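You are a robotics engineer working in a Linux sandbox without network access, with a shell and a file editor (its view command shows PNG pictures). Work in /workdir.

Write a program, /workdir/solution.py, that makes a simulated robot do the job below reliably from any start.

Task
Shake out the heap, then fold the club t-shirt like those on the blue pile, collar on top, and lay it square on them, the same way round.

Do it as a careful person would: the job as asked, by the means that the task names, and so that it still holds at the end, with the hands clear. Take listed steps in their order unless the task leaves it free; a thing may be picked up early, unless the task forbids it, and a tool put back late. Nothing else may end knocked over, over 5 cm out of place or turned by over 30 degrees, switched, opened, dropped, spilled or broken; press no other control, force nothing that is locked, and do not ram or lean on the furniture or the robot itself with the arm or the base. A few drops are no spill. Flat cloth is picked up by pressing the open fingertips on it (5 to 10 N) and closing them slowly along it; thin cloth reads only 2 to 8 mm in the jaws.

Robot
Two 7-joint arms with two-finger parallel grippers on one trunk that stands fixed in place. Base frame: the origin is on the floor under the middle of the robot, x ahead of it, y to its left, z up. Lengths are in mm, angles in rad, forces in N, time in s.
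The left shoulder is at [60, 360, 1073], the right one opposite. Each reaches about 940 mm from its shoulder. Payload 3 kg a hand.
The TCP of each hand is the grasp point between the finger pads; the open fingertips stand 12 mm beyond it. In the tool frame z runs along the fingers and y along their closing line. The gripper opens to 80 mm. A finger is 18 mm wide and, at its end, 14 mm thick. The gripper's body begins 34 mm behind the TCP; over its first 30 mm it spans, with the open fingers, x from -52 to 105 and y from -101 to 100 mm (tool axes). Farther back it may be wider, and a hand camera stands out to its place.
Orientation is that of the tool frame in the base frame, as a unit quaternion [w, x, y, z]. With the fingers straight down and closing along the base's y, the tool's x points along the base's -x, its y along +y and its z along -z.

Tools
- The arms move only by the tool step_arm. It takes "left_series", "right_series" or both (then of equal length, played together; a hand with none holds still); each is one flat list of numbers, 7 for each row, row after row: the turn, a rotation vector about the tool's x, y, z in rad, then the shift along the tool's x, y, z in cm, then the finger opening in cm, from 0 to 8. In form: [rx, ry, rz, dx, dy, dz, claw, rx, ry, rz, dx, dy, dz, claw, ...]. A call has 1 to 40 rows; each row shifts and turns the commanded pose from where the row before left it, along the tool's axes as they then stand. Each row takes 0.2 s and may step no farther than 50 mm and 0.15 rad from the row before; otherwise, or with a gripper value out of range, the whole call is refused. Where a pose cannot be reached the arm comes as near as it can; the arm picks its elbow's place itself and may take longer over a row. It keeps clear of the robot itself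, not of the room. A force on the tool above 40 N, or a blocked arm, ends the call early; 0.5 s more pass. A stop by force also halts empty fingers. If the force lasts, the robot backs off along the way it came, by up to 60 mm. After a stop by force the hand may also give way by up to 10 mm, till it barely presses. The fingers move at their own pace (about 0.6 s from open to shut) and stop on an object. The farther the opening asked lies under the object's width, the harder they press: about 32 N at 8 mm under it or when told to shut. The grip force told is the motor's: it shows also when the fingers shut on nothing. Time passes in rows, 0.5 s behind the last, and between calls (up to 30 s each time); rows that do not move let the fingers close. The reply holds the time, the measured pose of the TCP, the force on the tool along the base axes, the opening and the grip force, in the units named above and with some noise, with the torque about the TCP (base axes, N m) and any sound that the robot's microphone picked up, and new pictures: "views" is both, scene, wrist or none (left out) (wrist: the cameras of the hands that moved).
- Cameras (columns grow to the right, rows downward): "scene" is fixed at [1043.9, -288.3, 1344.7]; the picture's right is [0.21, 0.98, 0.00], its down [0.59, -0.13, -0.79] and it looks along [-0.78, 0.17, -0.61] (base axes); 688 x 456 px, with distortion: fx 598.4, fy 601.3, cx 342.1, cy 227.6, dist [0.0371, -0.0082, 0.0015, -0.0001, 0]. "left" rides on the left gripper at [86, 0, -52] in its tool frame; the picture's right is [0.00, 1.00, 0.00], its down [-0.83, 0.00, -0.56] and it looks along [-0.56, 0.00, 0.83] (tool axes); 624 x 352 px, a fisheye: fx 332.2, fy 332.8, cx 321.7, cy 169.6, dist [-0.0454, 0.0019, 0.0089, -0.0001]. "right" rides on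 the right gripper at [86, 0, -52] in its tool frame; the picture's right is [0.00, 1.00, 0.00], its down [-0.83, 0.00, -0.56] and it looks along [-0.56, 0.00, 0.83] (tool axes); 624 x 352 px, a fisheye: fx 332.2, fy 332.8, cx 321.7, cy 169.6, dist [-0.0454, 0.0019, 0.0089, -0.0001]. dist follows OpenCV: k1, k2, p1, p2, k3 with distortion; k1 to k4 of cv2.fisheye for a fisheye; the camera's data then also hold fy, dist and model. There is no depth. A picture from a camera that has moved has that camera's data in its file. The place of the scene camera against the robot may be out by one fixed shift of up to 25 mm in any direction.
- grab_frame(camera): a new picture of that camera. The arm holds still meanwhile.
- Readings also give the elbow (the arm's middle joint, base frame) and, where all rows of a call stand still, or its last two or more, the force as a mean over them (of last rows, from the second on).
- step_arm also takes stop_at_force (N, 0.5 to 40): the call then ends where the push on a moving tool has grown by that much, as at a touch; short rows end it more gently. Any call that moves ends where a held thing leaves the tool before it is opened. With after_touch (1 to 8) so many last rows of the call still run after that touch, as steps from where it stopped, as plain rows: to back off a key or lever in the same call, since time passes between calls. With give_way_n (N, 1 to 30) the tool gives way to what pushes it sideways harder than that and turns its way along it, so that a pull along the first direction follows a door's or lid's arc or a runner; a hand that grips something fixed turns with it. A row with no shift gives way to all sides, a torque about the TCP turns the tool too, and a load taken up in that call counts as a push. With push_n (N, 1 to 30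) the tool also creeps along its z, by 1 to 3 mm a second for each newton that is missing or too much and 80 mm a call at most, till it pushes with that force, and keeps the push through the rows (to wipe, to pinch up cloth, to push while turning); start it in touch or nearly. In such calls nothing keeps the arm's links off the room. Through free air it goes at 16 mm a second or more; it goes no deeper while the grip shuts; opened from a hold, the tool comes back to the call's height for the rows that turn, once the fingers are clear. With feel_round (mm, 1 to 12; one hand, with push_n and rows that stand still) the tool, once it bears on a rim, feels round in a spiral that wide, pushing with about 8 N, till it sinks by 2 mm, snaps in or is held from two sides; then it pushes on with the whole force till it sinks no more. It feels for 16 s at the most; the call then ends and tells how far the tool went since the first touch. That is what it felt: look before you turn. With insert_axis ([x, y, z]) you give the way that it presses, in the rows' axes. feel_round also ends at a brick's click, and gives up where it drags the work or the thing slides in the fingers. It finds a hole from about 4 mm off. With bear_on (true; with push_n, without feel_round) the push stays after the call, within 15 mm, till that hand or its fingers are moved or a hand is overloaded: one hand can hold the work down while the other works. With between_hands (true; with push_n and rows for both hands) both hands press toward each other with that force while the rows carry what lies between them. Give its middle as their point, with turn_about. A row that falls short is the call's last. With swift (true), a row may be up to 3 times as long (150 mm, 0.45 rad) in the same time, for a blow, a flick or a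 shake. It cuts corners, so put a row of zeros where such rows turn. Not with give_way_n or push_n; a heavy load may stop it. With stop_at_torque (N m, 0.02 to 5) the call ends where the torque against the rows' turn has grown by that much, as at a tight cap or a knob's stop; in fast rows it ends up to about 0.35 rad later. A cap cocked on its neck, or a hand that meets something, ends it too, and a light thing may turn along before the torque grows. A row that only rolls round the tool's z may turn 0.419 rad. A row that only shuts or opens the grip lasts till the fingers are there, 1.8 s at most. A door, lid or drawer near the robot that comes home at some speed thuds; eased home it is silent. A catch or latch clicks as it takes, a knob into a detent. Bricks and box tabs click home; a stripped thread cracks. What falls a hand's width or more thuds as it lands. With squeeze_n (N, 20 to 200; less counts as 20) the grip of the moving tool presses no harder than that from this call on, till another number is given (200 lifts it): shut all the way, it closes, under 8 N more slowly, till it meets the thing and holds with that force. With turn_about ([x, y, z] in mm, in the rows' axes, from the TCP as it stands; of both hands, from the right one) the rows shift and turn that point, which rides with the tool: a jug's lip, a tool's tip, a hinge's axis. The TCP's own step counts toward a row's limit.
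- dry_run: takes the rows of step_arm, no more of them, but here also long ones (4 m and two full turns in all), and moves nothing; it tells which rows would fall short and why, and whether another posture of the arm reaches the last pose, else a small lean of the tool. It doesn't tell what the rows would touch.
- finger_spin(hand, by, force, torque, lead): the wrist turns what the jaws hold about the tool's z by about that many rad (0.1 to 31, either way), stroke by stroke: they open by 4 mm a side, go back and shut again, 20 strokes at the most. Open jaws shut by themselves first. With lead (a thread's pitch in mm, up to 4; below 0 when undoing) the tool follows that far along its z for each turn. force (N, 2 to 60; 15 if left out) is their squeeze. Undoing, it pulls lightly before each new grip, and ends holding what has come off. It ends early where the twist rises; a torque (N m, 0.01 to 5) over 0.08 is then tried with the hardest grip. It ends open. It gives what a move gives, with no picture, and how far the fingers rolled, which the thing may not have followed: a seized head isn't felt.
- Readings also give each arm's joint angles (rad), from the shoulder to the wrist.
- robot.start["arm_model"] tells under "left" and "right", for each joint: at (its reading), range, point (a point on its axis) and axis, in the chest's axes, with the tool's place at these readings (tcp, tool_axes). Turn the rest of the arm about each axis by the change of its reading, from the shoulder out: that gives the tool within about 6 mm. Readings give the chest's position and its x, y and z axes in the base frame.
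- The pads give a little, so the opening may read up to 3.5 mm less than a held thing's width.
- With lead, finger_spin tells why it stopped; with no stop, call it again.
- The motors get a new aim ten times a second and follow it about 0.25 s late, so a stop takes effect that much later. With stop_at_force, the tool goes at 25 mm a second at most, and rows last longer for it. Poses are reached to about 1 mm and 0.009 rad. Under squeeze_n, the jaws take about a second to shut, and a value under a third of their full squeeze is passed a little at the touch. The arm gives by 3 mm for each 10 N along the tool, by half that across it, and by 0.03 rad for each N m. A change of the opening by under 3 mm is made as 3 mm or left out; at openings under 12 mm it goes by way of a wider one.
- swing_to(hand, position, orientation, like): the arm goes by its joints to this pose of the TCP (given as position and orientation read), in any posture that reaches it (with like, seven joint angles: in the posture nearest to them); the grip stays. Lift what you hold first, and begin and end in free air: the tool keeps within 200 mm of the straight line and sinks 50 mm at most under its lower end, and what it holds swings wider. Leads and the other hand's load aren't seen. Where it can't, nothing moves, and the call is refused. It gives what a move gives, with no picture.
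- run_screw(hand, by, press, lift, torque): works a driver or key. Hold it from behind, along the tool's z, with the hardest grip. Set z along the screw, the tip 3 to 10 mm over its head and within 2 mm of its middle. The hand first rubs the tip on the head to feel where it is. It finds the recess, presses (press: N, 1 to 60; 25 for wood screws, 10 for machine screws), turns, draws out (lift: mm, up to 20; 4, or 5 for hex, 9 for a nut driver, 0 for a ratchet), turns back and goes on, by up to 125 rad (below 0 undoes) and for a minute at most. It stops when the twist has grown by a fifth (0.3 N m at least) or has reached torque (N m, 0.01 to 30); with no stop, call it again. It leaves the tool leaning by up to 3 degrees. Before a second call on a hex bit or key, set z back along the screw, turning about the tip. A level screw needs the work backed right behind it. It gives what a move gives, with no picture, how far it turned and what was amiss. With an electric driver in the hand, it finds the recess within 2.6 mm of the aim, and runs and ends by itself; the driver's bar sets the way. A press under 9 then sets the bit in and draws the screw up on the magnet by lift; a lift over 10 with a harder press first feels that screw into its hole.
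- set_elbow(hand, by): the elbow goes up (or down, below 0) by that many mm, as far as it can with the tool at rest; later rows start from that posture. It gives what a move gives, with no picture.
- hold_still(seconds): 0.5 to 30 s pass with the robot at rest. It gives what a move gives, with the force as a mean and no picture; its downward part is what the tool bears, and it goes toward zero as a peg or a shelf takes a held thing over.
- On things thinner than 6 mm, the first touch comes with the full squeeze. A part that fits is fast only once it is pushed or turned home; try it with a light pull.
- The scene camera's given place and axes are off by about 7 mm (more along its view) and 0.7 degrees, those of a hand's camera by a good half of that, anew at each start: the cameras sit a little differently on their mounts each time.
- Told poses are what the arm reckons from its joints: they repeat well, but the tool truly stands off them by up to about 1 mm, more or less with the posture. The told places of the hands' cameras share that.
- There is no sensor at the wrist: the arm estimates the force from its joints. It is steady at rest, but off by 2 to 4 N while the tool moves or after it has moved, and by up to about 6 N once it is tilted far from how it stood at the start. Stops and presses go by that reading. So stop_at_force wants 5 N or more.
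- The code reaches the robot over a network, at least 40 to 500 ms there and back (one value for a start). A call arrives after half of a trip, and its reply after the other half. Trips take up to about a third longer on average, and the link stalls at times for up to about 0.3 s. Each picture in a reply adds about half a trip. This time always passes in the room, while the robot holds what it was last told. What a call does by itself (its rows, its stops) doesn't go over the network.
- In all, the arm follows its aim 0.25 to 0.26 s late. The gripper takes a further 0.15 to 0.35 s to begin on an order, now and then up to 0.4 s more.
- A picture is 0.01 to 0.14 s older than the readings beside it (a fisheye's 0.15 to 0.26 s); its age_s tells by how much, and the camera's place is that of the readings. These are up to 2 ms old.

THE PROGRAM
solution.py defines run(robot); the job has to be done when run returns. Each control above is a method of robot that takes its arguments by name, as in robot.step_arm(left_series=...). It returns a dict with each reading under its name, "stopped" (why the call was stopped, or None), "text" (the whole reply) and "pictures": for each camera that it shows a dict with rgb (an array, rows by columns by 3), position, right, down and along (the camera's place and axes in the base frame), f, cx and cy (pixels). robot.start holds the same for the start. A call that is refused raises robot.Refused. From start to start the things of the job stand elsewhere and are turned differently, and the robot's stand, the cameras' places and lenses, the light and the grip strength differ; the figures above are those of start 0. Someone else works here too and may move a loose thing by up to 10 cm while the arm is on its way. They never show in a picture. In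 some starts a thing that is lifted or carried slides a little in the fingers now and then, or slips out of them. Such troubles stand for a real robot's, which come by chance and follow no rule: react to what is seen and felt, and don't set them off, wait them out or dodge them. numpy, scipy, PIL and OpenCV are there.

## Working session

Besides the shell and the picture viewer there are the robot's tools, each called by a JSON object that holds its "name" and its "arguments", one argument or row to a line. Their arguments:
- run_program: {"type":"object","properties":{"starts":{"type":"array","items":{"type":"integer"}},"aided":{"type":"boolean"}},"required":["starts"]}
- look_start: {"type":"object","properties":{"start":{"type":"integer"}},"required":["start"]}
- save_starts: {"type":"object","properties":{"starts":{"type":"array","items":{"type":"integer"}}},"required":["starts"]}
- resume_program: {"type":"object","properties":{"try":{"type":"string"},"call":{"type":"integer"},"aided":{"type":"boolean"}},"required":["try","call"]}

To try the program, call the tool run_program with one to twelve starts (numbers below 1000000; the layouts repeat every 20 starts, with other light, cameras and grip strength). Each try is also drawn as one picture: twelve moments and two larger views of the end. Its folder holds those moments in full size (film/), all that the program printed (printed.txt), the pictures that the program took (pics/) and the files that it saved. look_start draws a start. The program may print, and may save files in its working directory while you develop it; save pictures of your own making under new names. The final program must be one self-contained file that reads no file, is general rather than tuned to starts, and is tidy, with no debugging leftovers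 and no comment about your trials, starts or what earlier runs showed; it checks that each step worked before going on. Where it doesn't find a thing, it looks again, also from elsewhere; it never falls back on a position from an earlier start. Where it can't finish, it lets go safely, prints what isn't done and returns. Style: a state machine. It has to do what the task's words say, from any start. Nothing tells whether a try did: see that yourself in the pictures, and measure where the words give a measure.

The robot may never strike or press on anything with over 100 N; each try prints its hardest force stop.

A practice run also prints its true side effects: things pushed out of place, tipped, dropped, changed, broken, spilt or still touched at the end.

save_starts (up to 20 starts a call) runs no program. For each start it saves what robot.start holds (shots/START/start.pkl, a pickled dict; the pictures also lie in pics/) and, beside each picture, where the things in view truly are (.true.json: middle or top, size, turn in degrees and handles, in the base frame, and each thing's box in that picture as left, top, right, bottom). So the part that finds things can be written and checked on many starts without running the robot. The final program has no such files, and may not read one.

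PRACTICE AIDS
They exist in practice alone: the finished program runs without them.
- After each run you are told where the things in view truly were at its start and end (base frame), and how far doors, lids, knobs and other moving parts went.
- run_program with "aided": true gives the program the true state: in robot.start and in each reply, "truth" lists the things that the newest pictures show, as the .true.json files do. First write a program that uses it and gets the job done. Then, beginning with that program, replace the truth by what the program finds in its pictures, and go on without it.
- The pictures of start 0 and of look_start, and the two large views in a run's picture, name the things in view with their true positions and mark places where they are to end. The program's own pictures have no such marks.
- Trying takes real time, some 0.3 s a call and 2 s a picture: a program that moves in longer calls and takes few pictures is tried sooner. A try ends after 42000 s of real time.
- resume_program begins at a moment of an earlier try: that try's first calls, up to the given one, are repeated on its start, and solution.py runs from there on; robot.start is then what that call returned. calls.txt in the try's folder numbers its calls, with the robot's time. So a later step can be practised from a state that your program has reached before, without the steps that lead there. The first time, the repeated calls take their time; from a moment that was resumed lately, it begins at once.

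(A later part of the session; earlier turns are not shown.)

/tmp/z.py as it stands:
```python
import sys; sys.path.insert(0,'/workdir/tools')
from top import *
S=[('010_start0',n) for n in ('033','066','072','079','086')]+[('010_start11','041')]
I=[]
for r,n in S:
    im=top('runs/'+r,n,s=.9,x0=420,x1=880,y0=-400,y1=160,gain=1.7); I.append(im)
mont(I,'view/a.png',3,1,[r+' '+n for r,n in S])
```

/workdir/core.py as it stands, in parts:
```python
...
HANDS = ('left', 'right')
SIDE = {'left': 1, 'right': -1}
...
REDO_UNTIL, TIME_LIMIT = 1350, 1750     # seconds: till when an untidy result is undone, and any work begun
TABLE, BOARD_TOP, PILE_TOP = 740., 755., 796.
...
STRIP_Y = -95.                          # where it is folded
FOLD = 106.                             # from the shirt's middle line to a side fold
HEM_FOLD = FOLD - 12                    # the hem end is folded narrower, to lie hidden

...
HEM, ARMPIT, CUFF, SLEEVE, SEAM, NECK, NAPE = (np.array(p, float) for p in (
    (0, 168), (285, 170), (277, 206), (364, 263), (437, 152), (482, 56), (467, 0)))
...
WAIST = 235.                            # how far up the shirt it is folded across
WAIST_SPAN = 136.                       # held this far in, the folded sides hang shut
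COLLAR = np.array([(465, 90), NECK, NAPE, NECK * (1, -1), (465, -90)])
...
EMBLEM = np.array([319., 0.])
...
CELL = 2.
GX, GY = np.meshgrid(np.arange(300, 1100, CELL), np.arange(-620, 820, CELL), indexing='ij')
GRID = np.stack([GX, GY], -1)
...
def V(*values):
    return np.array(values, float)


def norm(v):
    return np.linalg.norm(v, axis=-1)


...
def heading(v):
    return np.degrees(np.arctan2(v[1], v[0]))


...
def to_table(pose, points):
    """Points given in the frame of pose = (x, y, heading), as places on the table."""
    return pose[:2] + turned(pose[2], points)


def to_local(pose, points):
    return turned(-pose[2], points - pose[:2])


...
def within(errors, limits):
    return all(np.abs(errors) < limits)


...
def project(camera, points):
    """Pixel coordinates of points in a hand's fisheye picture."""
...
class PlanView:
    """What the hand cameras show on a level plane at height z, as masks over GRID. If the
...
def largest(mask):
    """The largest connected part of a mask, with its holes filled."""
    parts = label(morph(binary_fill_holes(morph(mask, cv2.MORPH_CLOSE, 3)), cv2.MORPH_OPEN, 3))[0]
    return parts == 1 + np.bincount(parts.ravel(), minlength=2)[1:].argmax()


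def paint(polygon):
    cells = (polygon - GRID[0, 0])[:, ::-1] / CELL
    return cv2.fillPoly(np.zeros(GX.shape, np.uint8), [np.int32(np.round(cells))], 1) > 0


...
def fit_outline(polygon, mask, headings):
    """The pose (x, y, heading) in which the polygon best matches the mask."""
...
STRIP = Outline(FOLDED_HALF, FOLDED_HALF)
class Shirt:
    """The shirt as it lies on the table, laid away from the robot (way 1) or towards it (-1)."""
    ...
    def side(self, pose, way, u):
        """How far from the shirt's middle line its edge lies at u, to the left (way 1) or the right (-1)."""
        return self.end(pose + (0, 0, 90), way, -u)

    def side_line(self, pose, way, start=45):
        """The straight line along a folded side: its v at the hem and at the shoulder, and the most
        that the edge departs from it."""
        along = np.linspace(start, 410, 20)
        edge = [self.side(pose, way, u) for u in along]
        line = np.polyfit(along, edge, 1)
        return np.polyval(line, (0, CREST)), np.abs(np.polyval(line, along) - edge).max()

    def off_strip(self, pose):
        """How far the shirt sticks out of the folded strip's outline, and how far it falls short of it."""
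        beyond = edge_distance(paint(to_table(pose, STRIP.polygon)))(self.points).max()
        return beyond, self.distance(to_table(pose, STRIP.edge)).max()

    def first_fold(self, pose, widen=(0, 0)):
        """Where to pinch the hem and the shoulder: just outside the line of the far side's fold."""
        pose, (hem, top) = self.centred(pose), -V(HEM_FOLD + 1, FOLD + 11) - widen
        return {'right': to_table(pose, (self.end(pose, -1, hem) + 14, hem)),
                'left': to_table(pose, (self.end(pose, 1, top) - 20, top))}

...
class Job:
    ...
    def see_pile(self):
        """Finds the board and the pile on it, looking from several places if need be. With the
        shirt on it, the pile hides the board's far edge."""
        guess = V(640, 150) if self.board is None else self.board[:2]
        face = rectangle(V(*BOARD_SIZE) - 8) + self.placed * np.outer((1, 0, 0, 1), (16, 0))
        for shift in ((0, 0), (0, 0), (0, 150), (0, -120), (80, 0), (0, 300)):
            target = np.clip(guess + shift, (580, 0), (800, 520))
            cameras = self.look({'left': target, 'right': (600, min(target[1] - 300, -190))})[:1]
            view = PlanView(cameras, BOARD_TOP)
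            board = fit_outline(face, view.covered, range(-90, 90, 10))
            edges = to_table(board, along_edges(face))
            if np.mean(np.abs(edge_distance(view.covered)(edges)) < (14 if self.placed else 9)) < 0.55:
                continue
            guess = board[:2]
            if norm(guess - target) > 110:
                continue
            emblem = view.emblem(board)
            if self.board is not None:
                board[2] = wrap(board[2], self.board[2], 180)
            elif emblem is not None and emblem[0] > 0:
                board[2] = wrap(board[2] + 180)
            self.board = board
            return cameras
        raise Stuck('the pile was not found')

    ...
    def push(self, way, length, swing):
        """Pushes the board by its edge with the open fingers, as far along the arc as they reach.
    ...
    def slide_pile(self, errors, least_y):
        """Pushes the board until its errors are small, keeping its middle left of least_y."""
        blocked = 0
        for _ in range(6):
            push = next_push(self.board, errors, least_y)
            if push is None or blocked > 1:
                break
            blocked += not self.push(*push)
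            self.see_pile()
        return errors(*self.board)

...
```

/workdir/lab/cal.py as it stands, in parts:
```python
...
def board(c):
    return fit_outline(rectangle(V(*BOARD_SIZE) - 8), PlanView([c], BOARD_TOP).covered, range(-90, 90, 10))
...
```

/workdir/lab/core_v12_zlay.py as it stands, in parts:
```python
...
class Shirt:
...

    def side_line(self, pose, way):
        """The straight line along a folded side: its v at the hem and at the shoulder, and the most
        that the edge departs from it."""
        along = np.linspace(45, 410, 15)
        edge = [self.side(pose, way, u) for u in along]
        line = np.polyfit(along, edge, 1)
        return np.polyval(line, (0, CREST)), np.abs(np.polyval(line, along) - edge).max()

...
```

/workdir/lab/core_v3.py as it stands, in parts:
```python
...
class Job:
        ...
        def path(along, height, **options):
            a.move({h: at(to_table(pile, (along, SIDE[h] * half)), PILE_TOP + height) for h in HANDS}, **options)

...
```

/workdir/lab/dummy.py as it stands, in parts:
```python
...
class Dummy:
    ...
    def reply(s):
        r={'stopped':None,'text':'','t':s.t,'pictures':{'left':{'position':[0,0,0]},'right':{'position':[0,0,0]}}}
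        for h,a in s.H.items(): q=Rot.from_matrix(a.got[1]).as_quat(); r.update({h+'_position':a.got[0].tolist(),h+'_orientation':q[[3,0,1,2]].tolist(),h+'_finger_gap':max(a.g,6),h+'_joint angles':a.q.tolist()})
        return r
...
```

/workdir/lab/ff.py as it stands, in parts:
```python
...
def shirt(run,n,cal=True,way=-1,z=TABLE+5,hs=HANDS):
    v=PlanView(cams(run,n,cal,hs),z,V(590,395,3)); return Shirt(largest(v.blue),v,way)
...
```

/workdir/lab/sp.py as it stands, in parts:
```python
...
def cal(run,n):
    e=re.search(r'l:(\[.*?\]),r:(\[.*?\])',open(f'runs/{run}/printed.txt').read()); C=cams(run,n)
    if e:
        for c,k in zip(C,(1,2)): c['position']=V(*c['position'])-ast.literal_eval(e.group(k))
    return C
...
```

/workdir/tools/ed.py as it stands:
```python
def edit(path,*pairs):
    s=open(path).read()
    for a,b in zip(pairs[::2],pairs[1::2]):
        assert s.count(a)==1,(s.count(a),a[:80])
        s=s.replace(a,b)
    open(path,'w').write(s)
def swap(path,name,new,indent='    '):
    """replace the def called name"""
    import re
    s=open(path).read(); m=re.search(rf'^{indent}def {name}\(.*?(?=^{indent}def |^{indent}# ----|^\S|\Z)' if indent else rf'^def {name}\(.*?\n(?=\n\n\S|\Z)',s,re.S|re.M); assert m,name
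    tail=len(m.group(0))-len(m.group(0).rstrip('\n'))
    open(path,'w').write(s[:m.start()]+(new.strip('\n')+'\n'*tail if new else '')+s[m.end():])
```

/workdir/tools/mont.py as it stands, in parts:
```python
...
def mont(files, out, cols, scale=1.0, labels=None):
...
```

```bash
cd /workdir; sed -n 860,1303p core.py
```

```text
            if any(a.pos(h)[2] > above[h][2] - 35 for h in places):
                raise Lost('a hand did not get to the cloth')
            a.grip(places, 0.)
            a.shift(places, (0, 0, 22))
        self.carry([*holding, *places])

    def pinch_along(self, places, line, swing=0.):
        self.pinch(places, peg_yaws(places, line, swing))

    def pinch_layers(self, places, yaws, opening, thickness):
        """Pinches with both hands, anew and wider while a hold is too thin to have all layers in it."""
        a = self.arms
        for wider in (0, 8, 16):
            if wider:
                a.shift(HANDS, (0, 0, -19))
                a.grip(HANDS, opening)
                a.shift(HANDS, (0, 0, 50))
            self.pinch(places, yaws, opening=opening + wider)
            if min(map(a.thickness, HANDS)) > thickness:
                break

    def pinch_pair(self, places):
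        """Pinches with both hands. A hand that is in the other arm's way goes first and steps aside."""
        line, swing = places['left'] - places['right'], swing_of(places)
        for far, near in OTHER.items():
            if passes_over(far, places):
                self.rest(far)
                self.pinch_along({near: places[near]}, line, swing)
                length = 0.93 * norm(line)
                aside = SIDE[far] * np.degrees(np.arcsin(min(170 / length, 0.7)))
                self.arms.to(near, at(places[far] - length * turned(aside, radial(far, places[far])), TABLE + 80))
                places = {far: places[far]}
                break
        self.pinch_along(places, line, swing)

    def shake(self, hands):
        a = self.arms
        a.wait(hands)
        for h in hands:
            p, R = a.pose[h]
            for swing in (-1, -1.3, -0.3, 0.6, 0, -1, -1.3, -0.6, 0):
                a.row(h, p + V(70 * swing, 0, -25 * abs(swing)), R)
        self.carry(hands, swift=True)

    def let_go(self, hands):
        self.arms.grip(hands, 40.)
        self.arms.shift(hands, (0, 0, 90))

    def put_down(self, goals, way, pitch=20., stroke=22.):
        """Brings the held edge down to goals with the fingers pointing a little along way, lets
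        go and strokes the edge flat that way."""
        a, tilt, self.way = self.arms, tipped(np.eye(3), way, pitch), way[0]
        a.move(goals, tools=postures(goals, a.yaw, tilt), step=28)
        self.carry(HANDS)
        a.grip(HANDS, 32.)
        for rise in (6, 90):
            goals = {h: p + at(stroke * way, rise) for h, p in goals.items()}
            a.move(goals, tools=postures(goals, a.yaw, tilt), step=12 if rise < 10 else 49)
            stroke = 5

    def swing_pair(self, middle, course, span, step=49.):
        """Carries both hands to either side of middle, the left one towards course, turning
        them with the cloth as far as the wrists allow. They rise mostly after they have turned."""
        a = self.arms
        line, yaws = a.span(), dict(a.yaw)
        start, swing = a.pos('right') + line / 2, wrap(course - heading(line))
        for share in np.linspace(0, 1, 2 + int(abs(swing) / 30))[1:]:
            half = at(towards(heading(line) + share * swing), 0) * (norm(line) + share * (span - norm(line))) / 2
            goals = {h: start + V(share, share, share ** 2) * (middle - start) + SIDE[h] * half for h in HANDS}
            limits = {h: easy_yaw(h, goals[h]) + V(-130, 145) for h in HANDS}
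            a.move(goals, {h: np.clip(yaws[h] + share * swing, *limits[h]) for h in HANDS}, step=step)

    def hang(self, x, y, span, depth):
        """Lifts the shirt across the robot's front, draws it out to span or until it is taut, and shakes it."""
        a = self.arms
        pinched = norm(a.span())
        self.swing_pair(V(x, y, TABLE + depth + 55), 90, max(pinched - 10, 215))
        self.carry(HANDS)
        a.tuck('right', 0.5)
        more = max(span, pinched + 10) - norm(a.span())
        a.move({h: a.pos(h) + (0, SIDE[h] * more / 2, 0) for h in HANDS}, step=3.5)
        if not self.carry(HANDS, stop_at_force=5):
            a.move({h: a.pos(h) - (0, SIDE[h] * 6, 0) for h in HANDS})
        self.shake(HANDS)

    def lay_away(self, depth, lagging=None):
        """Lowers the hanging shirt in front of the table and draws it up over the edge, away from
        the robot, which smooths it. The lagging hand stops a little short of the other."""
        a = self.arms
        y, lag = {h: a.pos(h)[1] for h in HANDS}, {h: 45 * (h == lagging) for h in HANDS}
        reach = {h: SHOULDER[h][0] + np.sqrt(LAY_REACH ** 2 - (y[h] - SHOULDER[h][1]) ** 2) for h in HANDS}
        end = min(TABLE_NEAR + 20 + depth, *(reach[h] + lag[h] for h in HANDS))
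        for height in (depth + 40, depth - 100):
            a.move({h: (350, y[h], TABLE + height) for h in HANDS})
        a.move({h: (end - lag[h] - 65, y[h], TABLE + 75) for h in HANDS}, step=42)
        self.put_down({h: V(end - lag[h], y[h], TABLE + 24) for h in HANDS}, V(1, 0))

    def lay_back(self, depth):
        """Trails the hanging shirt onto the table from far out, towards the robot."""
        a = self.arms
        for x, height in ((895, depth + 5), (535, 75)):
            a.move({h: (x, a.pos(h)[1], TABLE + height) for h in HANDS}, step=40)
        self.put_down({h: V(470, a.pos(h)[1], TABLE + 24) for h in HANDS}, V(-1, 0))

    def fold_over(self, ends, height):
        """Carries the held edge over in an arch and puts it down at {hand: place}."""
        a = self.arms
        ways = {h: ends[h] - a.pos(h)[:2] for h in HANDS}
        for left, rise in ((0.86, 0.15), (0.56, 0.39), (0.44, 0.39), (0.14, 0.15)):
            a.move({h: at(ends[h] - left * ways[h], TABLE + 22 + rise * norm(ways[h])) for h in HANDS}, step=32)
        self.put_down({h: at(ends[h], TABLE + height) for h in HANDS}, unit(sum(ways.values())), 0)

    # ---- states

    def calibrate(self):
        """Finds how far each hand's camera is off, from how the table seems to shift as the camera
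        turns on the spot. Turning back must undo the shift, or something has moved."""
        targets = {'left': (640, 150), 'right': (630, -210)}
        for _ in range(3):
            views = zip(*(self.look(targets, yaw) for yaw in (60, -60, 60)))
            shifts = {h: [plan_shift(view, aside, targets[h]) for view in (before, after)]
                      for h, (before, aside, after) in zip(targets, views)}
            steady = [h for h in HANDS if norm(np.subtract(*shifts[h])) < 4]
            if len(steady) == 2:
                break
        self.camera_error.update({h: at(turned(90, np.mean(shifts[h], 0)) / np.sqrt(3), 0) for h in steady})
        return self.find_pile

    def find_pile(self):
        self.see_pile()
        self.home = self.board.copy()
        return self.clear_table

    def clear_table(self):
        if self.slide_pile(off_pose(BOARD_ASIDE, (45, 28, 15)), self.home[1])[1] > 2:
            raise Stuck('the pile could not be slid aside')
        return self.spread if self.shirt else self.shake_out

    def shake_out(self):
        """The right hand takes the heap by its top, shakes it and trails it out."""
        a, points = self.arms, self.see_shirt().points
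        middle = points[np.argmin(norm(points - points.mean(0)))]
        height = 13 if self.shirt.share > 0.3 else (92, 50, 13)[min(self.misses, 2)]
        a.gap['right'] = 50.
        a.move({'left': (400, 370, 1120), 'right': at(middle, TABLE + height + 75)})
        a.shift(['right'], (0, 0, -75), step=30)
        a.grip(['right'], 0.)
        a.shift(['right'], (0, 0, 40))
        a.play()
        if not a.holds('right'):
            self.misses += 1
            return self.shake_out
        a.shift(['right'], (0, 0, 100))
        a.to('right', (630, 60, TABLE + 500))
        self.carry(['right'])
        self.shake(['right'])
        a.to('right', (610, 160, TABLE + 400), step=35)
        a.to('right', (610, -230, TABLE + 75), step=42)
        a.to('right', (610, -310, TABLE + 35), step=35)
        self.let_go(['right'])
        self.holder, self.tip = 'left', self.see_shirt().sharpest_corner(range(60, 121, 15))
        return self.take_tip

    def begin_again(self):
        """Chooses a corner to hang the shirt from."""
        self.tip = self.shirt.sharpest_corner(range(110, 251, 20))
        self.holder = min(HANDS, key=lambda h: stretch(h, self.tip[0]))
        return self.take_tip

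    def take_tip(self):
        """One hand takes the shirt by a corner."""
        hand, (place, inward) = self.holder, self.tip
        if stretch(hand, place) > PINCH_REACH:
            return self.shake_out
        self.rest(OTHER[hand])
        self.pinch_along({hand: place}, inward)
        self.arms.shift([hand], (0, 0, 100))
        return self.trail_out

    def trail_out(self):
        """The hand hangs the shirt from that corner, shakes it and trails it out to its own side."""
        a, hand = self.arms, self.holder

        def go(x, aside, height, **options):
            a.to(hand, (x, aside * SIDE[hand] + LAY_Y, TABLE + height), **options)

        go(630, 0, 630, yaw=-60 if hand == 'left' else 10)
        self.carry([hand])
        a.tuck(hand, 0.35)
        self.shake([hand])
        go(520, -160, 560, step=40)
        go(745, 215, 150, yaw=-75 if hand == 'left' else -15, step=42)
        go(800, 310, 90, step=35)
        self.carry([hand])
        return self.stretch_ends

    def stretch_ends(self):
        """The free hand takes the corner that hung lowest. If the two are the shirt's far ends,
        it is stretched between them and laid down; else it is hung from the new corner."""
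        a, holder, free = self.arms, self.holder, OTHER[self.holder]
        shirt = self.see_shirt({free: (630, 70 * SIDE[free] + LAY_Y)})
        end = shirt.inside(shirt.outermost(V(-0.45, SIDE[free])))
        self.hangs += 1
        long = norm(end[0] - a.pos(holder)[:2]) > 475 - 30 * self.hangs
        if not long or a.thickness(holder) > ONE_CORNER + self.hangs - 1 or stretch(free, end[0]) > PINCH_REACH:
            a.shift([holder], (0, -SIDE[holder] * 25, -55))
            self.let_go([holder])
            self.holder, self.tip = free, end
            return self.take_tip
        self.pinch_along({free: end[0]}, end[1])
        self.hang(480, LAY_Y, 550, 335)
        self.lay_away(335)
        self.hangs, self.taken = 0, []
        return self.spread

    def spread(self):
        """Shakes and lays out the shirt by its best pair of corners, until it lies open and face up.
        The first time it is drawn over the table's edge, if it can be. Once it lies fairly open, it
        is no longer laid with its hem to the left."""
        shirt = self.see_shirt()
        self.shirt_pose = pose = shirt.locate()
        fairly_open = shirt.share > 0.7
        if shirt.lies_open(pose):
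            return self.fold_first_side

        def cost(hold):
            return (hold.cost + 10 * self.taken[-4:].count(hold.part) + 40 * (not self.taken and not hold.away)
                    + 100 * (fairly_open and hold.part != 'hem' and hold.hem_hand == 'left'))

        hold = min(shirt.holds(pose), key=cost, default=None)
        if not hold or hold.cost > 190 + 40 * fairly_open or shirt.share < (0.58 if len(self.taken) > 6 else 0.38):
            return self.begin_again
        self.taken.append(hold.part)
        self.pinch_pair(hold.places)
        if hold.away:
            self.hang(480, -55, hold.span, hold.depth)
            self.lay_away(hold.depth, hold.hem_hand if hold.part == 'sleeve' else None)
        else:
            self.hang(680, LAY_Y, hold.span, hold.depth)
            self.lay_back(hold.depth)
        return self.spread

    def fold_first_side(self):
        """Lifts the shirt on the line of a side fold, so that the side falls onto its back, and
        lays it face down."""
        a = self.arms
        self.pinch_pair(self.shirt.first_fold(self.shirt_pose, self.widen))
        self.swing_pair(V(740, STRIP_Y, TABLE + 420), 90, norm(a.span()) + 4)
        self.lay_back(350)
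        return self.fold_other_side

    def fold_other_side(self):
        """Checks the first fold, then folds the far side over by its hem corner and its sleeve, making
        up for half of the first fold's error. Both are put down short by what pinch and bend take."""
        shirt = self.see_shirt()
        self.shirt_pose = pose = shirt.centred(shirt.locate())
        edge, crooked = shirt.side_line(pose, 1)
        parts = (np.linspace((25, -HEM[1]), (235, -HEM[1]), 8), np.linspace((0, 25 - HEM[1]), (0, 70), 8),
                 COLLAR, np.array([SEAM, (395, 215)]) * (1, -1))
        errors = [crooked, *(edge - (HEM_FOLD, FOLD)), *(shirt.misfit(pose, part) for part in parts)]
        sleeve = np.linspace(shirt.part(pose, 'sleeve', -1)[0], to_table(pose, (388, -195)), 12)
        places = {'right': shirt.part(pose, 'hem', -1)[0],
                  'left': next((p for p in sleeve if stretch('left', p) < 820), sleeve[-1])}
        if within(errors[:3], (14, 45, 45)):
            self.widen = np.clip(self.widen - 0.7 * V(*errors[1:3]), -20, 20)
        if not within(errors, (14, 22, 25, 20, 28, 26, 26)) or shirt.face_up or not can_take(places):
            return self.spread
        ends = {}
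        for h, short in (('right', 50), ('left', 63)):
            u, v = to_local(pose, places[h])
            fold = np.interp(u, (0, CREST), (edge - 3 * V(HEM_FOLD, FOLD)) / 2)
            ends[h] = to_table(pose, (u, 2 * fold - v - short))
        self.pinch_along(places, towards(pose[2]))
        self.fold_over(ends, 32)
        return self.turn_over

    def turn_over(self):
        """Checks the folded strip, lifts it by its shoulders and lays it face up, away from the robot."""
        a, shirt = self.arms, self.see_shirt(z=TABLE + 7)
        pose = fit_outline(STRIP.polygon, shirt.mask, self.shirt_pose[2] + V(-8, 0, 8))
        if not within(shirt.off_strip(pose), (24, 34)):
            return self.spread
        across = {h: shirt.side(pose, -SIDE[h], 415) + SIDE[h] * 18 for h in HANDS}
        along = min(shirt.end(pose, 1, v) for v in across.values()) - 15
        places = {h: to_table(pose, (along, across[h])) for h in HANDS}
        self.pinch_layers(places, peg_yaws(places, towards(pose[2] - 90), 180 - pose[2]), 48., SHOULDER_LAYERS)
        span = norm(a.span()) + 2
        a.shift(HANDS, at(-60 * towards(pose[2]), 120), step=35)
        for middle, course in ((to_table(pose, (320, 0)), heading(a.span())), ((520, -85), 90)):
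            self.swing_pair(at(middle, TABLE + 500), course, span, step=38)
            self.carry(HANDS)
            a.tuck('right', 0.35)
        self.lay_away(450)
        return self.bring_pile

    def bring_pile(self):
        """Checks the turned strip, then slides the board to where both hands reach over the pile."""
        shirt = self.see_shirt(z=TABLE + 8)
        if not shirt.face_up:
            return self.spread
        pose = fit_outline(STRIP.polygon, shirt.mask, range(-24, 25, 8))
        ahead, aside = to_local(pose, shirt.emblem) - EMBLEM
        self.shirt_pose = pose = V(*to_table(pose, (ahead, 0)), pose[2])
        collar = to_local(pose, shirt.points)[:, 0].max() - NECK[0]
        (left, right), crooked = zip(*(shirt.side_line(pose, way, 100) for way in (1, -1)))
        errors = (*crooked, *(left - right - (190, 194)), aside, collar + 18)
        if not within(errors, (14, 14, 32, 24, 20, 26)) and self.arms.reply['t'] < REDO_UNTIL:
            return self.spread
        self.see_pile()
        least_y = shirt.points[:, 1].max() + 100
        self.slide_pile(off_placing(least_y), least_y + FOLDED_SIZE[1] / 2)
        return self.take_strip

    def take_strip(self):
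        """Pinches both folded sides of the strip, halfway along it."""
        pose = self.shirt_pose
        middle = np.mean([self.shirt.side(pose, way, WAIST) for way in (1, -1)])
        places = {h: to_table(pose, (WAIST, middle + SIDE[h] * WAIST_SPAN / 2)) for h in HANDS}
        self.pinch_layers(places, {h: pose[2] - SIDE[h] * 90 for h in HANDS}, 62., WAIST_LAYERS)
        return self.lay_on_pile

    def lay_on_pile(self):
        """Lifts the strip, so that it hangs in two halves, and trails it onto the pile from the far
        edge to the near one, which brings the collar on top. Over the pile the right hand leans, and
        the cloth hangs a little to the left."""
        a, pose = self.arms, self.shirt_pose
        pile, span = V(*to_table(self.board, (0, -9)), self.board[2]), norm(a.span()) + 3

        def over(u, height):
            return {h: at(to_table(pile, (u, SIDE[h] * span / 2)), PILE_TOP + height) for h in HANDS}

        a.shift(HANDS, at(130 * towards(pose[2]), 200), step=30)
        self.swing_pair(at(to_table(pose, (WAIST + 150, 0)), PILE_TOP + 290), heading(a.span()), span, step=35)
        self.carry(HANDS)
        self.swing_pair(at(to_table(pile, (130, 0)), PILE_TOP + 290), pile[2] + 90, span, step=35)
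        self.placed = True
        self.carry(HANDS)
        for u, height in ((130, 238), (-33, 75)):
            a.move(over(u, height), step=25)
        self.put_down(over(-84, 28), -towards(pile[2]))
        return self.check_result

    def check_result(self):
        """Checks that the shirt lies on the pile with its emblem in place and square, and nothing sticking out."""
        cameras = self.look({'left': self.board[:2], 'right': (600, -190)})
        if area(largest(PlanView(cameras, TABLE + 5, self.board).blue)) > 20000:
            self.placed, self.shirt = False, None
            return self.clear_table
        pile = to_local(self.board, GRID[largest(PlanView(cameras[:1], PILE_TOP + 12).blue)])
        emblem = PlanView(cameras[:1], PILE_TOP + 28).emblem(self.board)
        if len(pile) and emblem is not None:
            beyond = np.maximum([pile.max(0), -pile.min(0)] - V(*FOLDED_SIZE) / 2, 0)
            if within((*beyond.max(0), *beyond.sum(0), *(emblem - (-32, 0, 0))), (22, 22, 30, 30, 22, 22, 12)):
                return self.return_pile
        if self.arms.reply['t'] < REDO_UNTIL:
            return self.take_back
        print('Not done: the shirt does not lie neatly on the pile')
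        return self.return_pile

    def take_back(self):
        """The right hand moves the shirt from the pile to the table, to be folded anew."""
        a = self.arms
        self.rest('left')
        for spot in ((-55, -35), (10, -70), (-85, 30)):
            place = to_table(self.board, spot)
            try:
                self.pinch({'right': place}, {'right': heading(radial('right', place))}, PILE_TOP + 5)
            except Lost:
                self.let_go(['right'])
                continue
            a.to('right', at(place - 50, PILE_TOP + 460))
            a.to('right', (620, -40, TABLE + 500))
            a.to('right', (610, -310, TABLE + 50), step=40)
            self.carry(['right'])
            self.let_go(['right'])
            break
        self.placed, self.shirt = False, None
        self.see_pile()
        return self.clear_table

    def return_pile(self):
        if not within(self.slide_pile(off_pose(self.home, (22, 22, 12)), self.home[1] - 60), (1.6, 1.6, 2)):
            print('Not done: the pile is not back in its place')
        return None

    def free_hands(self):
        """Takes an empty hand out of the way of one that holds cloth. Returns the hands that hold."""
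        a = self.arms
        held = [h for h in HANDS if a.holds(h)]
        if len(held) == 1:
            self.let_go([OTHER[held[0]]])
            self.rest(OTHER[held[0]])
            a.play()
        return held

    def lay_down(self, held):
        """Lays down what the hands still hold, well on the table, and lets go."""
        a = self.arms
        if held:
            x, y, z = middle = np.mean([a.pos(h) for h in held], 0)
            offsets = {h: a.pos(h) - middle for h in held}
            path = [(max(x, 490), y, z)]
            if self.placed:
                path, z, self.placed = [(x - 40, y - 20, PILE_TOP + 460)], PILE_TOP + 460, False
            if z > TABLE + 120:
                path += [(630, LAY_Y, z), (530, LAY_Y, TABLE + 60)]
            for goal in path:
                a.move({h: goal + offsets[h] for h in held}, step=35)
            a.play()
        self.let_go(HANDS)
        a.play()

    def recover(self):
        """Goes on with a shirt that hangs from one of two hands, or else begins again from how it lies."""
        a = self.arms
        both_shut, held = not any(a.gap.values()), self.free_hands()
        if both_shut and len(held) == 1 and a.pos(held[0])[2] > TABLE + 120 and self.board[1] > BOARD_ASIDE[1] - 56:
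            self.holder = held[0]
            return self.trail_out
        self.lay_down(held)
        return self.check_result if self.placed else self.clear_table

    def give_up(self):
        self.lay_down(self.free_hands())
        return self.return_pile if self.home is not None else None

    def run(self, state=None):
        state, stuck = state or self.calibrate, False
        beginnings = (self.clear_table, self.shake_out, self.take_tip, self.spread)
        while state:
            try:
                if self.arms.reply['t'] > TIME_LIMIT and not stuck and state in beginnings:
                    raise Stuck('the shirt could not be folded in time')
                state = state()
            except Lost as trouble:
                print('Trying again:', trouble)
                state = self.recover
            except Stuck as trouble:
                print('Not done:', trouble)
                state, stuck = None if stuck else self.give_up, True


def run(robot):
    Job(robot).run()
```

{"name": "save_starts", "arguments": {
  "starts": [0]
}}

```text
shots/0: start.pkl, pics/000_scene.true.json, pics/000_right.true.json, pics/000_left.true.json
```

```bash
cd /workdir; cat tools/tail.py; grep -n "state\|==" runs/031_start148/printed.txt | head -60; echo; grep -n "state\|==" runs/031_start152/printed.txt | head -60; cat lab/z.py; cat lab/sp.py | head -60; nproc; cat meter.txt | tail -5
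```

```text
# ================================================================ practice only
import sys as _sys, time as _time
_T0 = _time.time(); _LIMIT = int(__import__('os').environ.get('LIM', 300))
_play = Arms.play
def _noisy_play(self, views=None, **options):
    want = {h: self.pose[h][0] for h in HANDS if self.rows[h]}; n = max(map(len, self.rows.values())); t = self.reply['t']
    real = type(self.robot).__name__ == 'Robot'
    f = _sys._getframe(1); f = f if f.f_code.co_name != 'carry' else f.f_back; name = f.f_code.co_name
    ok = _play(self, views, **options); L = self.reply
    _noisy_play.calls += (n + 39) // 40
    if n: print(f" #{_noisy_play.calls} {name[:9]} n{n} {L['t']:.0f}+{L['t'] - t - n * .2:.1f}", *[f"{h[0]}{np.round(L[h + '_position']).astype(int).tolist()}e{norm(V(*L[h + '_position']) - want[h]):.0f} g{L[h + '_finger_gap']:.1f} q{L[h + '_joint angles'][2]:.1f},{L[h + '_joint angles'][4]:.1f},{L[h + '_joint angles'][5]:.1f}".replace(', ', ',') for h in want], (L['stopped'] or '')[8:70],
                *[l[:170] for l in L['text'].split('\n') if 'out of reach' in l or 'meet' in l])
    return ok
_noisy_play.calls = 0; _noisy_play.t0 = 0
Arms.play = _noisy_play
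def _r(e): return str([np.round(x).astype(int).tolist() if isinstance(x, (float, np.floating, np.ndarray)) else {k[0]: np.round(v).astype(int).tolist() for k, v in x.items()} if isinstance(x, dict) else x for x in e]).replace(' ', '').replace("'", '')
def _trace(cls, name):
    f = getattr(cls, name)
    def g(self, *a, **k):
        if cls is Job: _noisy_play.job = self
        if name in ('fold_first_side',): _noisy_play.t0 = int(__import__('os').environ.get('LIM', 150))
        r = f(self, *a, **k); L = self.arms.reply if cls is Job else None
        if name == 'locate': print('  fit', np.round(r), 'up' if self.face_up else 'down', 'share', round(self.share, 2))
        elif name == 'holds': r = sorted(r, key=lambda h: h.cost); print('  holds', *[_r(h[:4]) for h in r[:4]], r and _r([r[0].places]))
        elif name == 'see_pile': print('  board', np.round(self.board), [(t['centre'][:2], round(t['yaw'] + 90)) for t in L.get('truth') or [] if t['name'] == 'shirt board'])
        elif name == 'see_shirt':
            for t in L.get('truth') or []:
                if t['name'] == 'club t-shirt' and 'own_corners' in t: print('  own', str(np.array(t['own_corners'] + [t['neck']], int).tolist()).replace(' ', ''), t.get('lies_open'))
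        else: print('==', name, *([_r([self.camera_error])] if name == 'calibrate' else []), '->', r and r.__name__, f"t{L['t']:.0f} r{_time.time() - _T0:.0f}")
        return r
    g.__name__ = name; setattr(cls, name, g)
_trace(Shirt, 'locate'); _trace(Shirt, 'holds')
_within = within
def within(errors, limits):
    r = _within(errors, limits); name = _sys._getframe(1).f_code.co_name; print('  check', name, r, np.round(errors).astype(int).tolist(), limits)
    return r
_swing = Arms.swing
def _noisy_swing(self, hand, p, R, joints):
    _swing(self, hand, p, R, joints); _noisy_play.calls += 1; print('  swing', hand, np.round(self.reply[hand + '_joint angles'], 2))
Arms.swing = _noisy_swing
for _n in 'calibrate see_pile see_shirt clear_table shake_out begin_again take_tip trail_out recover stretch_ends spread fold_first_side fold_other_side turn_over bring_pile take_strip lay_on_pile check_result take_back return_pile'.split(): _trace(Job, _n)
5:== calibrate [{l:[5,-1,0],r:[-1,1,0]}] -> find_pile t12 r40
14:== clear_table -> shake_out t34 r102
21:== shake_out -> take_tip t61 r565
23:== take_tip -> trail_out t68 r655
27:== trail_out -> stretch_ends t80 r944
34:== stretch_ends -> spread t102 r1458
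44:== spread -> spread t138 r1983
54:== spread -> spread t167 r2547
59:== spread -> fold_first_side t173 r2595
62:== fold_first_side -> fold_other_side t186 r2790
70:== fold_other_side -> turn_over t204 r2996
79:== turn_over -> bring_pile t235 r3542
95:== bring_pile -> take_strip t273 r3788
97:== take_strip -> lay_on_pile t283 r4058
101:== lay_on_pile -> check_result t294 r4327
105:== check_result -> return_pile t302 r4426
114:== return_pile -> None t324 r4550

5:== calibrate [{l:[-2,3,0],r:[-4,-6,0]}] -> find_pile t12 r39
13:== clear_table -> shake_out t28 r88
20:== shake_out -> take_tip t51 r503
22:== take_tip -> trail_out t61 r661
26:== trail_out -> stretch_ends t73 r891
33:== stretch_ends -> spread t93 r1370
43:== spread -> spread t129 r1935
53:== spread -> spread t154 r2414
63:== spread -> spread t181 r2835
68:== spread -> fold_first_side t187 r2873
71:== fold_first_side -> fold_other_side t203 r3074
79:== fold_other_side -> turn_over t218 r3258
88:== turn_over -> bring_pile t248 r3732
101:== bring_pile -> take_strip t275 r3918
103:== take_strip -> lay_on_pile t285 r4150
107:== lay_on_pile -> check_result t295 r4416
111:== check_result -> return_pile t303 r4497
132:== return_pile -> None t363 r4736
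import sys; sys.path[:0]=['/workdir/tools','/workdir']
import geo, tops as T_, numpy as np, re, ast; from mont import mont
def load(f):
    c=geo.load(f); t=open(f.split('/pics')[0]+'/printed.txt').read(); e=re.search(r'l:(\[.*?\]),r:(\[.*?\])',t)
    c['position']=np.array(c['position'])-ast.literal_eval(e.group(1 if 'left' in f else 2)); return c
T_.load=load
T=[]
for a in sys.argv[1:]:
    r,ns=a.split(':'); A=T_.tops('runs/'+r,1.25,400,900,-360,200)
    T+=[(r[-3:]+' '+n,np.uint8(255*(im/255)**.65)) for n,im in A if n in ns.split(',')]
mont([t[1] for t in T],'view/b.png',3,1.2,[t[0] for t in T])
import sys,re,ast; sys.path[:0]=['/workdir/tools','/workdir','/workdir/lab']
from ff import *; from mont import mont
def cal(run,n):
    e=re.search(r'l:(\[.*?\]),r:(\[.*?\])',open(f'runs/{run}/printed.txt').read()); C=cams(run,n)
    if e:
        for c,k in zip(C,(1,2)): c['position']=V(*c['position'])-ast.literal_eval(e.group(k))
    return C
if __name__=='__main__':
  T=[];N=[]
  for run,n,true in (('031_start152','122',(644,131,21)),('031_start152','108',(644,131,21)),('031_start148','104',(677,207,-9)),('031_start152','104',(602,277,2)),('031_start148','096',(657,279,-9)),('028_start138','191',(620,261,-4)),('023_start104','096',(665,299,-5)),('031_start152','098',(602,277,2))):
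    C=cal(run,n); v=PlanView(C[:1],BOARD_TOP); true=V(*true)
    out=[fit_outline(rectangle(V(*BOARD_SIZE)-8)+np.outer((1,0,0,1),(e,0)),v.covered,range(-90,90,10)) for e in (16,8,0)]
    L=to_local(true,GRID[largest(v.covered&paint(to_table(true,rectangle((400,360)))))]); mid=np.abs(L[:,1])<100
    print(run,n,[np.round(V(*to_local(true,o[:2]),wrap(o[2]-true[2],0,180))).tolist() for o in out],'near/far',L[mid,0].min().round(),L[mid,0].max().round())
    u,w=project(C[0],np.dstack([GX,GY,np.full_like(GX,BOARD_TOP)])); im=cv2.remap(np.ascontiguousarray(C[0]['rgb'][...,::-1]),u,w,cv2.INTER_LINEAR)
    for mk,col in ((v.covered,(0,255,0)),(paint(to_table(true,rectangle(BOARD_SIZE))),(0,0,255))): cv2.drawContours(im,cv2.findContours(np.uint8(mk),cv2.RETR_LIST,cv2.CHAIN_APPROX_NONE)[0],-1,col,1)
    i,k=int((true[0]-300)/2),int((true[1]+620)/2); T.append(np.ascontiguousarray(im[i+110:i-110:-1,k+100:k-100:-1])); N.append(run[-3:]+' '+n)
  mont(T,'view/b.png',4,2,N)
2
14:06:02 0.55 0.491 0.05 ['5635', '0', '2338', '818750', '194', '0', '136', '1559']
14:06:08 0.344 0.341 0.12 ['5673', '0', '2340', '819774', '194', '0', '136', '1563']
14:06:13 0.458 0.458 0.11 ['5724', '0', '2346', '820801', '194', '0', '136', '1570']
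14:06:19 0.458 0.457 0.10 ['5773', '0', '2347', '821841', '194', '0', '137', '1572']
14:06:24 0.399 0.397 0.09 ['5814', '0', '2348', '822876', '194', '0', '137', '1574']
```

```bash
cd /workdir; cat > lab/mk16.py <<'EOF'
import sys,shutil; sys.path.insert(0,'/workdir/tools')
from ed import *
shutil.copy('lab/core_v15.py','core.py'); P='core.py'
edit(P,
"FOLD = 106.  ","FOLD = 103.  ",
"HEM_FOLD = FOLD - 12  ","HEM_FOLD = FOLD - 11  ",
"WAIST_SPAN = 136.","WAIST_SPAN = 132.",
"-V(HEM_FOLD + 1, FOLD + 11)","-V(HEM_FOLD + 3, FOLD + 11)",
"within(errors, (14, 22, 25, 20, 28, 26, 26))","within(errors, (14, 26, 25, 20, 28, 26, 26))",
"+ SIDE[h] * 18 for h in HANDS}","+ SIDE[h] * 19 for h in HANDS}",
"(22, 22, 30, 30, 22, 22, 12)","(22, 22, 30, 30, 22, 22, 15)",
"np.outer((1, 0, 0, 1), (16, 0))","np.outer((1, 0, 0, 1), (5, 0))",
"""            blocked += not self.push(*push)
            self.see_pile()
""","""            before, free = self.board.copy(), self.push(*push)
            self.see_pile()
            blocked += not free or norm(self.board - before) < 5
""",
"""    def side_line(self, pose, way, start=45):""","""    def side_line(self, pose, way):""",
"np.linspace(start, 410, 20)","np.linspace(45, 410, 20)",
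"""    def off_strip(self, pose):""",'''    def straightened(self, pose):
        """The pose moved onto the line midway between the sides of the strip's waist, and the width there."""
        along = np.linspace(100, 285, 12)
        left, right = np.array([[self.side(pose, way, u) for u in along] for way in (1, -1)])
        slope, offset = np.polyfit(along, (left + right) / 2, 1)
        return V(*to_table(pose, (0, offset)), pose[2] + heading((1, slope))), np.mean(left - right)

    def off_strip(self, pose):''',
"""        ahead, aside = to_local(pose, shirt.emblem) - EMBLEM
        self.shirt_pose = pose = V(*to_table(pose, (ahead, 0)), pose[2])
        collar = to_local(pose, shirt.points)[:, 0].max() - NECK[0]
        (left, right), crooked = zip(*(shirt.side_line(pose, way, 100) for way in (1, -1)))
        errors = (*crooked, *(left - right - (190, 194)), aside, collar + 18)
        if not within(errors, (14, 14, 32, 24, 20, 26)) and self.arms.reply['t'] < REDO_UNTIL:
""","""        pose[:2] = to_table(pose, ((to_local(pose, shirt.emblem) - EMBLEM)[0], 0))
        self.shirt_pose, width = shirt.straightened(pose)
        errors = width - 2 * FOLD, to_local(self.shirt_pose, shirt.emblem)[1], shirt.off_strip(self.shirt_pose)[0]
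        if not within(errors, (35, 24, 70)) and self.arms.reply['t'] < REDO_UNTIL:
""",
"""        middle = np.mean([self.shirt.side(pose, way, WAIST) for way in (1, -1)])
        places = {h: to_table(pose, (WAIST, middle + SIDE[h] * WAIST_SPAN / 2)) for h in HANDS}
""","""        places = {h: to_table(pose, (WAIST, SIDE[h] * WAIST_SPAN / 2)) for h in HANDS}
""")
EOF
python3 lab/mk16.py; cat lab/ff.py | head -30
cat > lab/st.py <<'EOF'
from sp import *
T=[];N=[]
for run,n in (('031_start148','078'),('031_start152','088'),('028_start129','102'),('028_start129','156'),('028_start138','098'),('028_start138','126'),('028_start138','178'),('026_start121','187')):
    C=cal(run,n); v=PlanView(C,TABLE+8,V(575,400,0)); s=Shirt(largest(v.cloth),v)
    pose=fit_outline(STRIP.polygon,s.mask,range(-24,25,8))
    if s.face_up: pose[:2]=to_table(pose,((to_local(pose,s.emblem)-EMBLEM)[0],0))
    p2,w=s.straightened(pose)
    print(run,n,np.round(pose),np.round(p2),'w',round(w),'aside',s.face_up and round(to_local(p2,s.emblem)[1]),np.round(s.off_strip(p2)))
    u,ww=project(C[1],np.dstack([GX,GY,np.full_like(GX,TABLE+8)])); im=cv2.remap(np.ascontiguousarray(C[1]['rgb'][...,::-1]),u,ww,cv2.INTER_LINEAR)
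    im=np.uint8(255*(im/255)**.65)
    px=lambda p:tuple(int(x) for x in ((p-GRID[0,0])/CELL)[::-1])
    for mk,col in ((paint(to_table(p2,STRIP.polygon)),(0,0,255)),): cv2.drawContours(im,cv2.findContours(np.uint8(mk),cv2.RETR_LIST,cv2.CHAIN_APPROX_NONE)[0],-1,col,1)
    for sd in (1,-1): cv2.circle(im,px(to_table(p2,(WAIST,sd*66))),3,(0,255,0),-1)
    T.append(np.ascontiguousarray(im[320:30:-1,370:170:-1])); N.append(run[-3:]+' '+n)
mont(T,'view/b.png',4,1.7,N)
EOF
cd /workdir; python3 lab/st.py
```

```text
import sys,pickle,glob,os; sys.path[:0]=['/workdir/tools','/workdir']
from geo import load
import core as m; from core import *
E={'115':{'left':(-9.8,-6.9),'right':(2.9,-1.7)},'121':{'left':(-.6,-1.2),'right':(-.6,6.9)},'104':{'left':(-1.7,-.6),'right':(-1.7,-3.5)},'101':{'left':(-.6,-2.9),'right':(1.2,-1.2)}}
def cams(run,n,cal=True,hs=HANDS):
    out=[]
    for h in hs:
        f=f'runs/{run}/pics/{n}_{h}.png'
        if not os.path.exists(f): continue
        c=load(f)
        if cal and run[-3:] in E: c['position']=V(*c['position'])-V(*E[run[-3:]][h],0)
        out.append(c)
    return out
def shirt(run,n,cal=True,way=-1,z=TABLE+5,hs=HANDS):
    v=PlanView(cams(run,n,cal,hs),z,V(590,395,3)); return Shirt(largest(v.blue),v,way)
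if __name__=='__main__':
  for run,pairs in (('026_start115',(('065','070'),('097','101'),('111','116'))),('026_start121',(('115','120'),('168','173'))),('023_start104',(('066','072'),)),('023_start101',(('069','080'),('168','177')))):
    for a,b in pairs:
        for cal in (0,1):
            s=shirt(run,a,cal); p=s.locate(); pc=s.centred(p); ff=s.first_fold(p)
            t=shirt(run,b,cal); q=t.centred(t.locate()); e,_=t.side_line(q,1)
            print(run[-3:],a,cal,'fit',p.round(1),pc[2].round(1),'far',[round(s.side(pc,-1,u)) for u in (30,230)],'pinch',ff['right'].round(),ff['left'].round(),'| after',q.round(1),'far',[round(t.side(q,-1,u)) for u in (30,230)],'edge',e.round())
031_start148 078 [386. -87.  -2.] [ 385. -113.    2.] w 223 aside 5 [42. 55.]
031_start152 088 [ 372. -110.    3.] [ 372. -104.    2.] w 200 aside 4 [30. 38.]
028_start129 102 [367. -98.   2.] [367. -96.   1.] w 190 aside -2 [18. 47.]
028_start129 156 [ 382. -146.    8.] [ 379. -125.    4.] w 213 aside 11 [24. 30.]
028_start138 098 [ 375. -115.   -1.] [ 375. -121.    1.] w 197 aside -11 [40. 39.]
028_start138 126 [355. -97.   1.] [ 355. -101.    2.] w 197 aside -8 [ 6. 32.]
028_start138 178 [372. -96.   1.] [371. -82.  -1.] w 206 aside 13 [14. 38.]Traceback (most recent call last):
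  File "/workdir/lab/st.py", line 4, in <module>
    C=cal(run,n); v=PlanView(C,TABLE+8,V(575,400,0)); s=Shirt(largest(v.cloth),v)
  File "/workdir/lab/sp.py", line 6, in cal
    for c,k in zip(C,(1,2)): c['position']=V(*c['position'])-ast.literal_eval(e.group(k))
                                           ~~~~~~~~~~~~~~~~~^~~~~~~~~~~~~~~~~~~~~~~~~~~~~
ValueError: operands could not be broadcast together with shapes (3,) (2,) 
```

View /workdir/view/b.png

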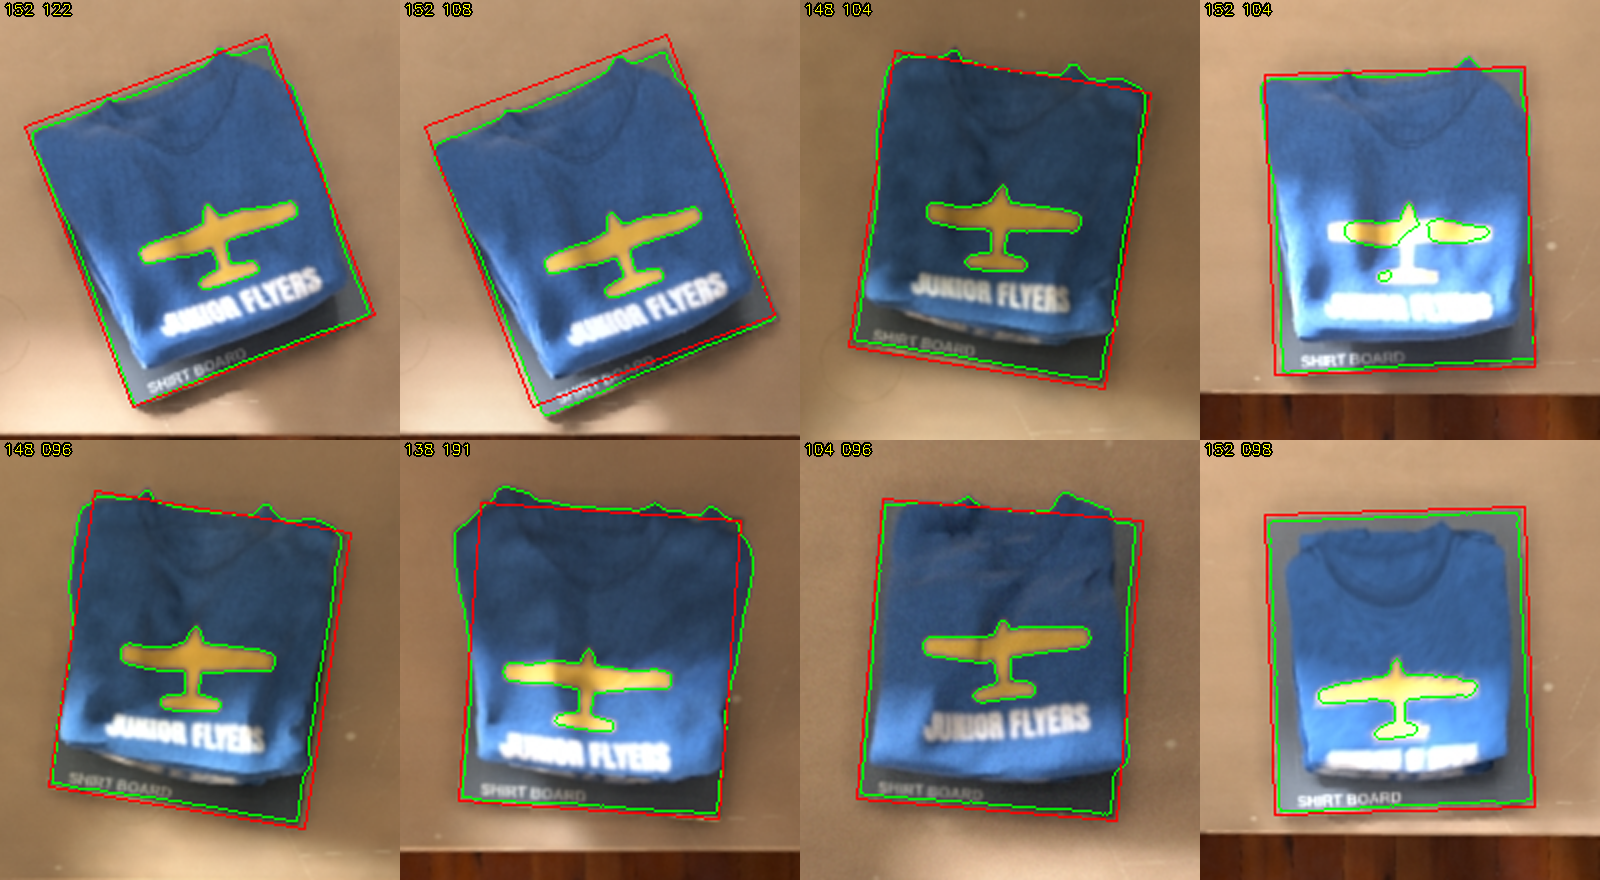

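```bash
cd /workdir; sed -i "s/,('026_start121','187')//" lab/st.py; python3 lab/st.py >/dev/null
```

```text
(no output)
```

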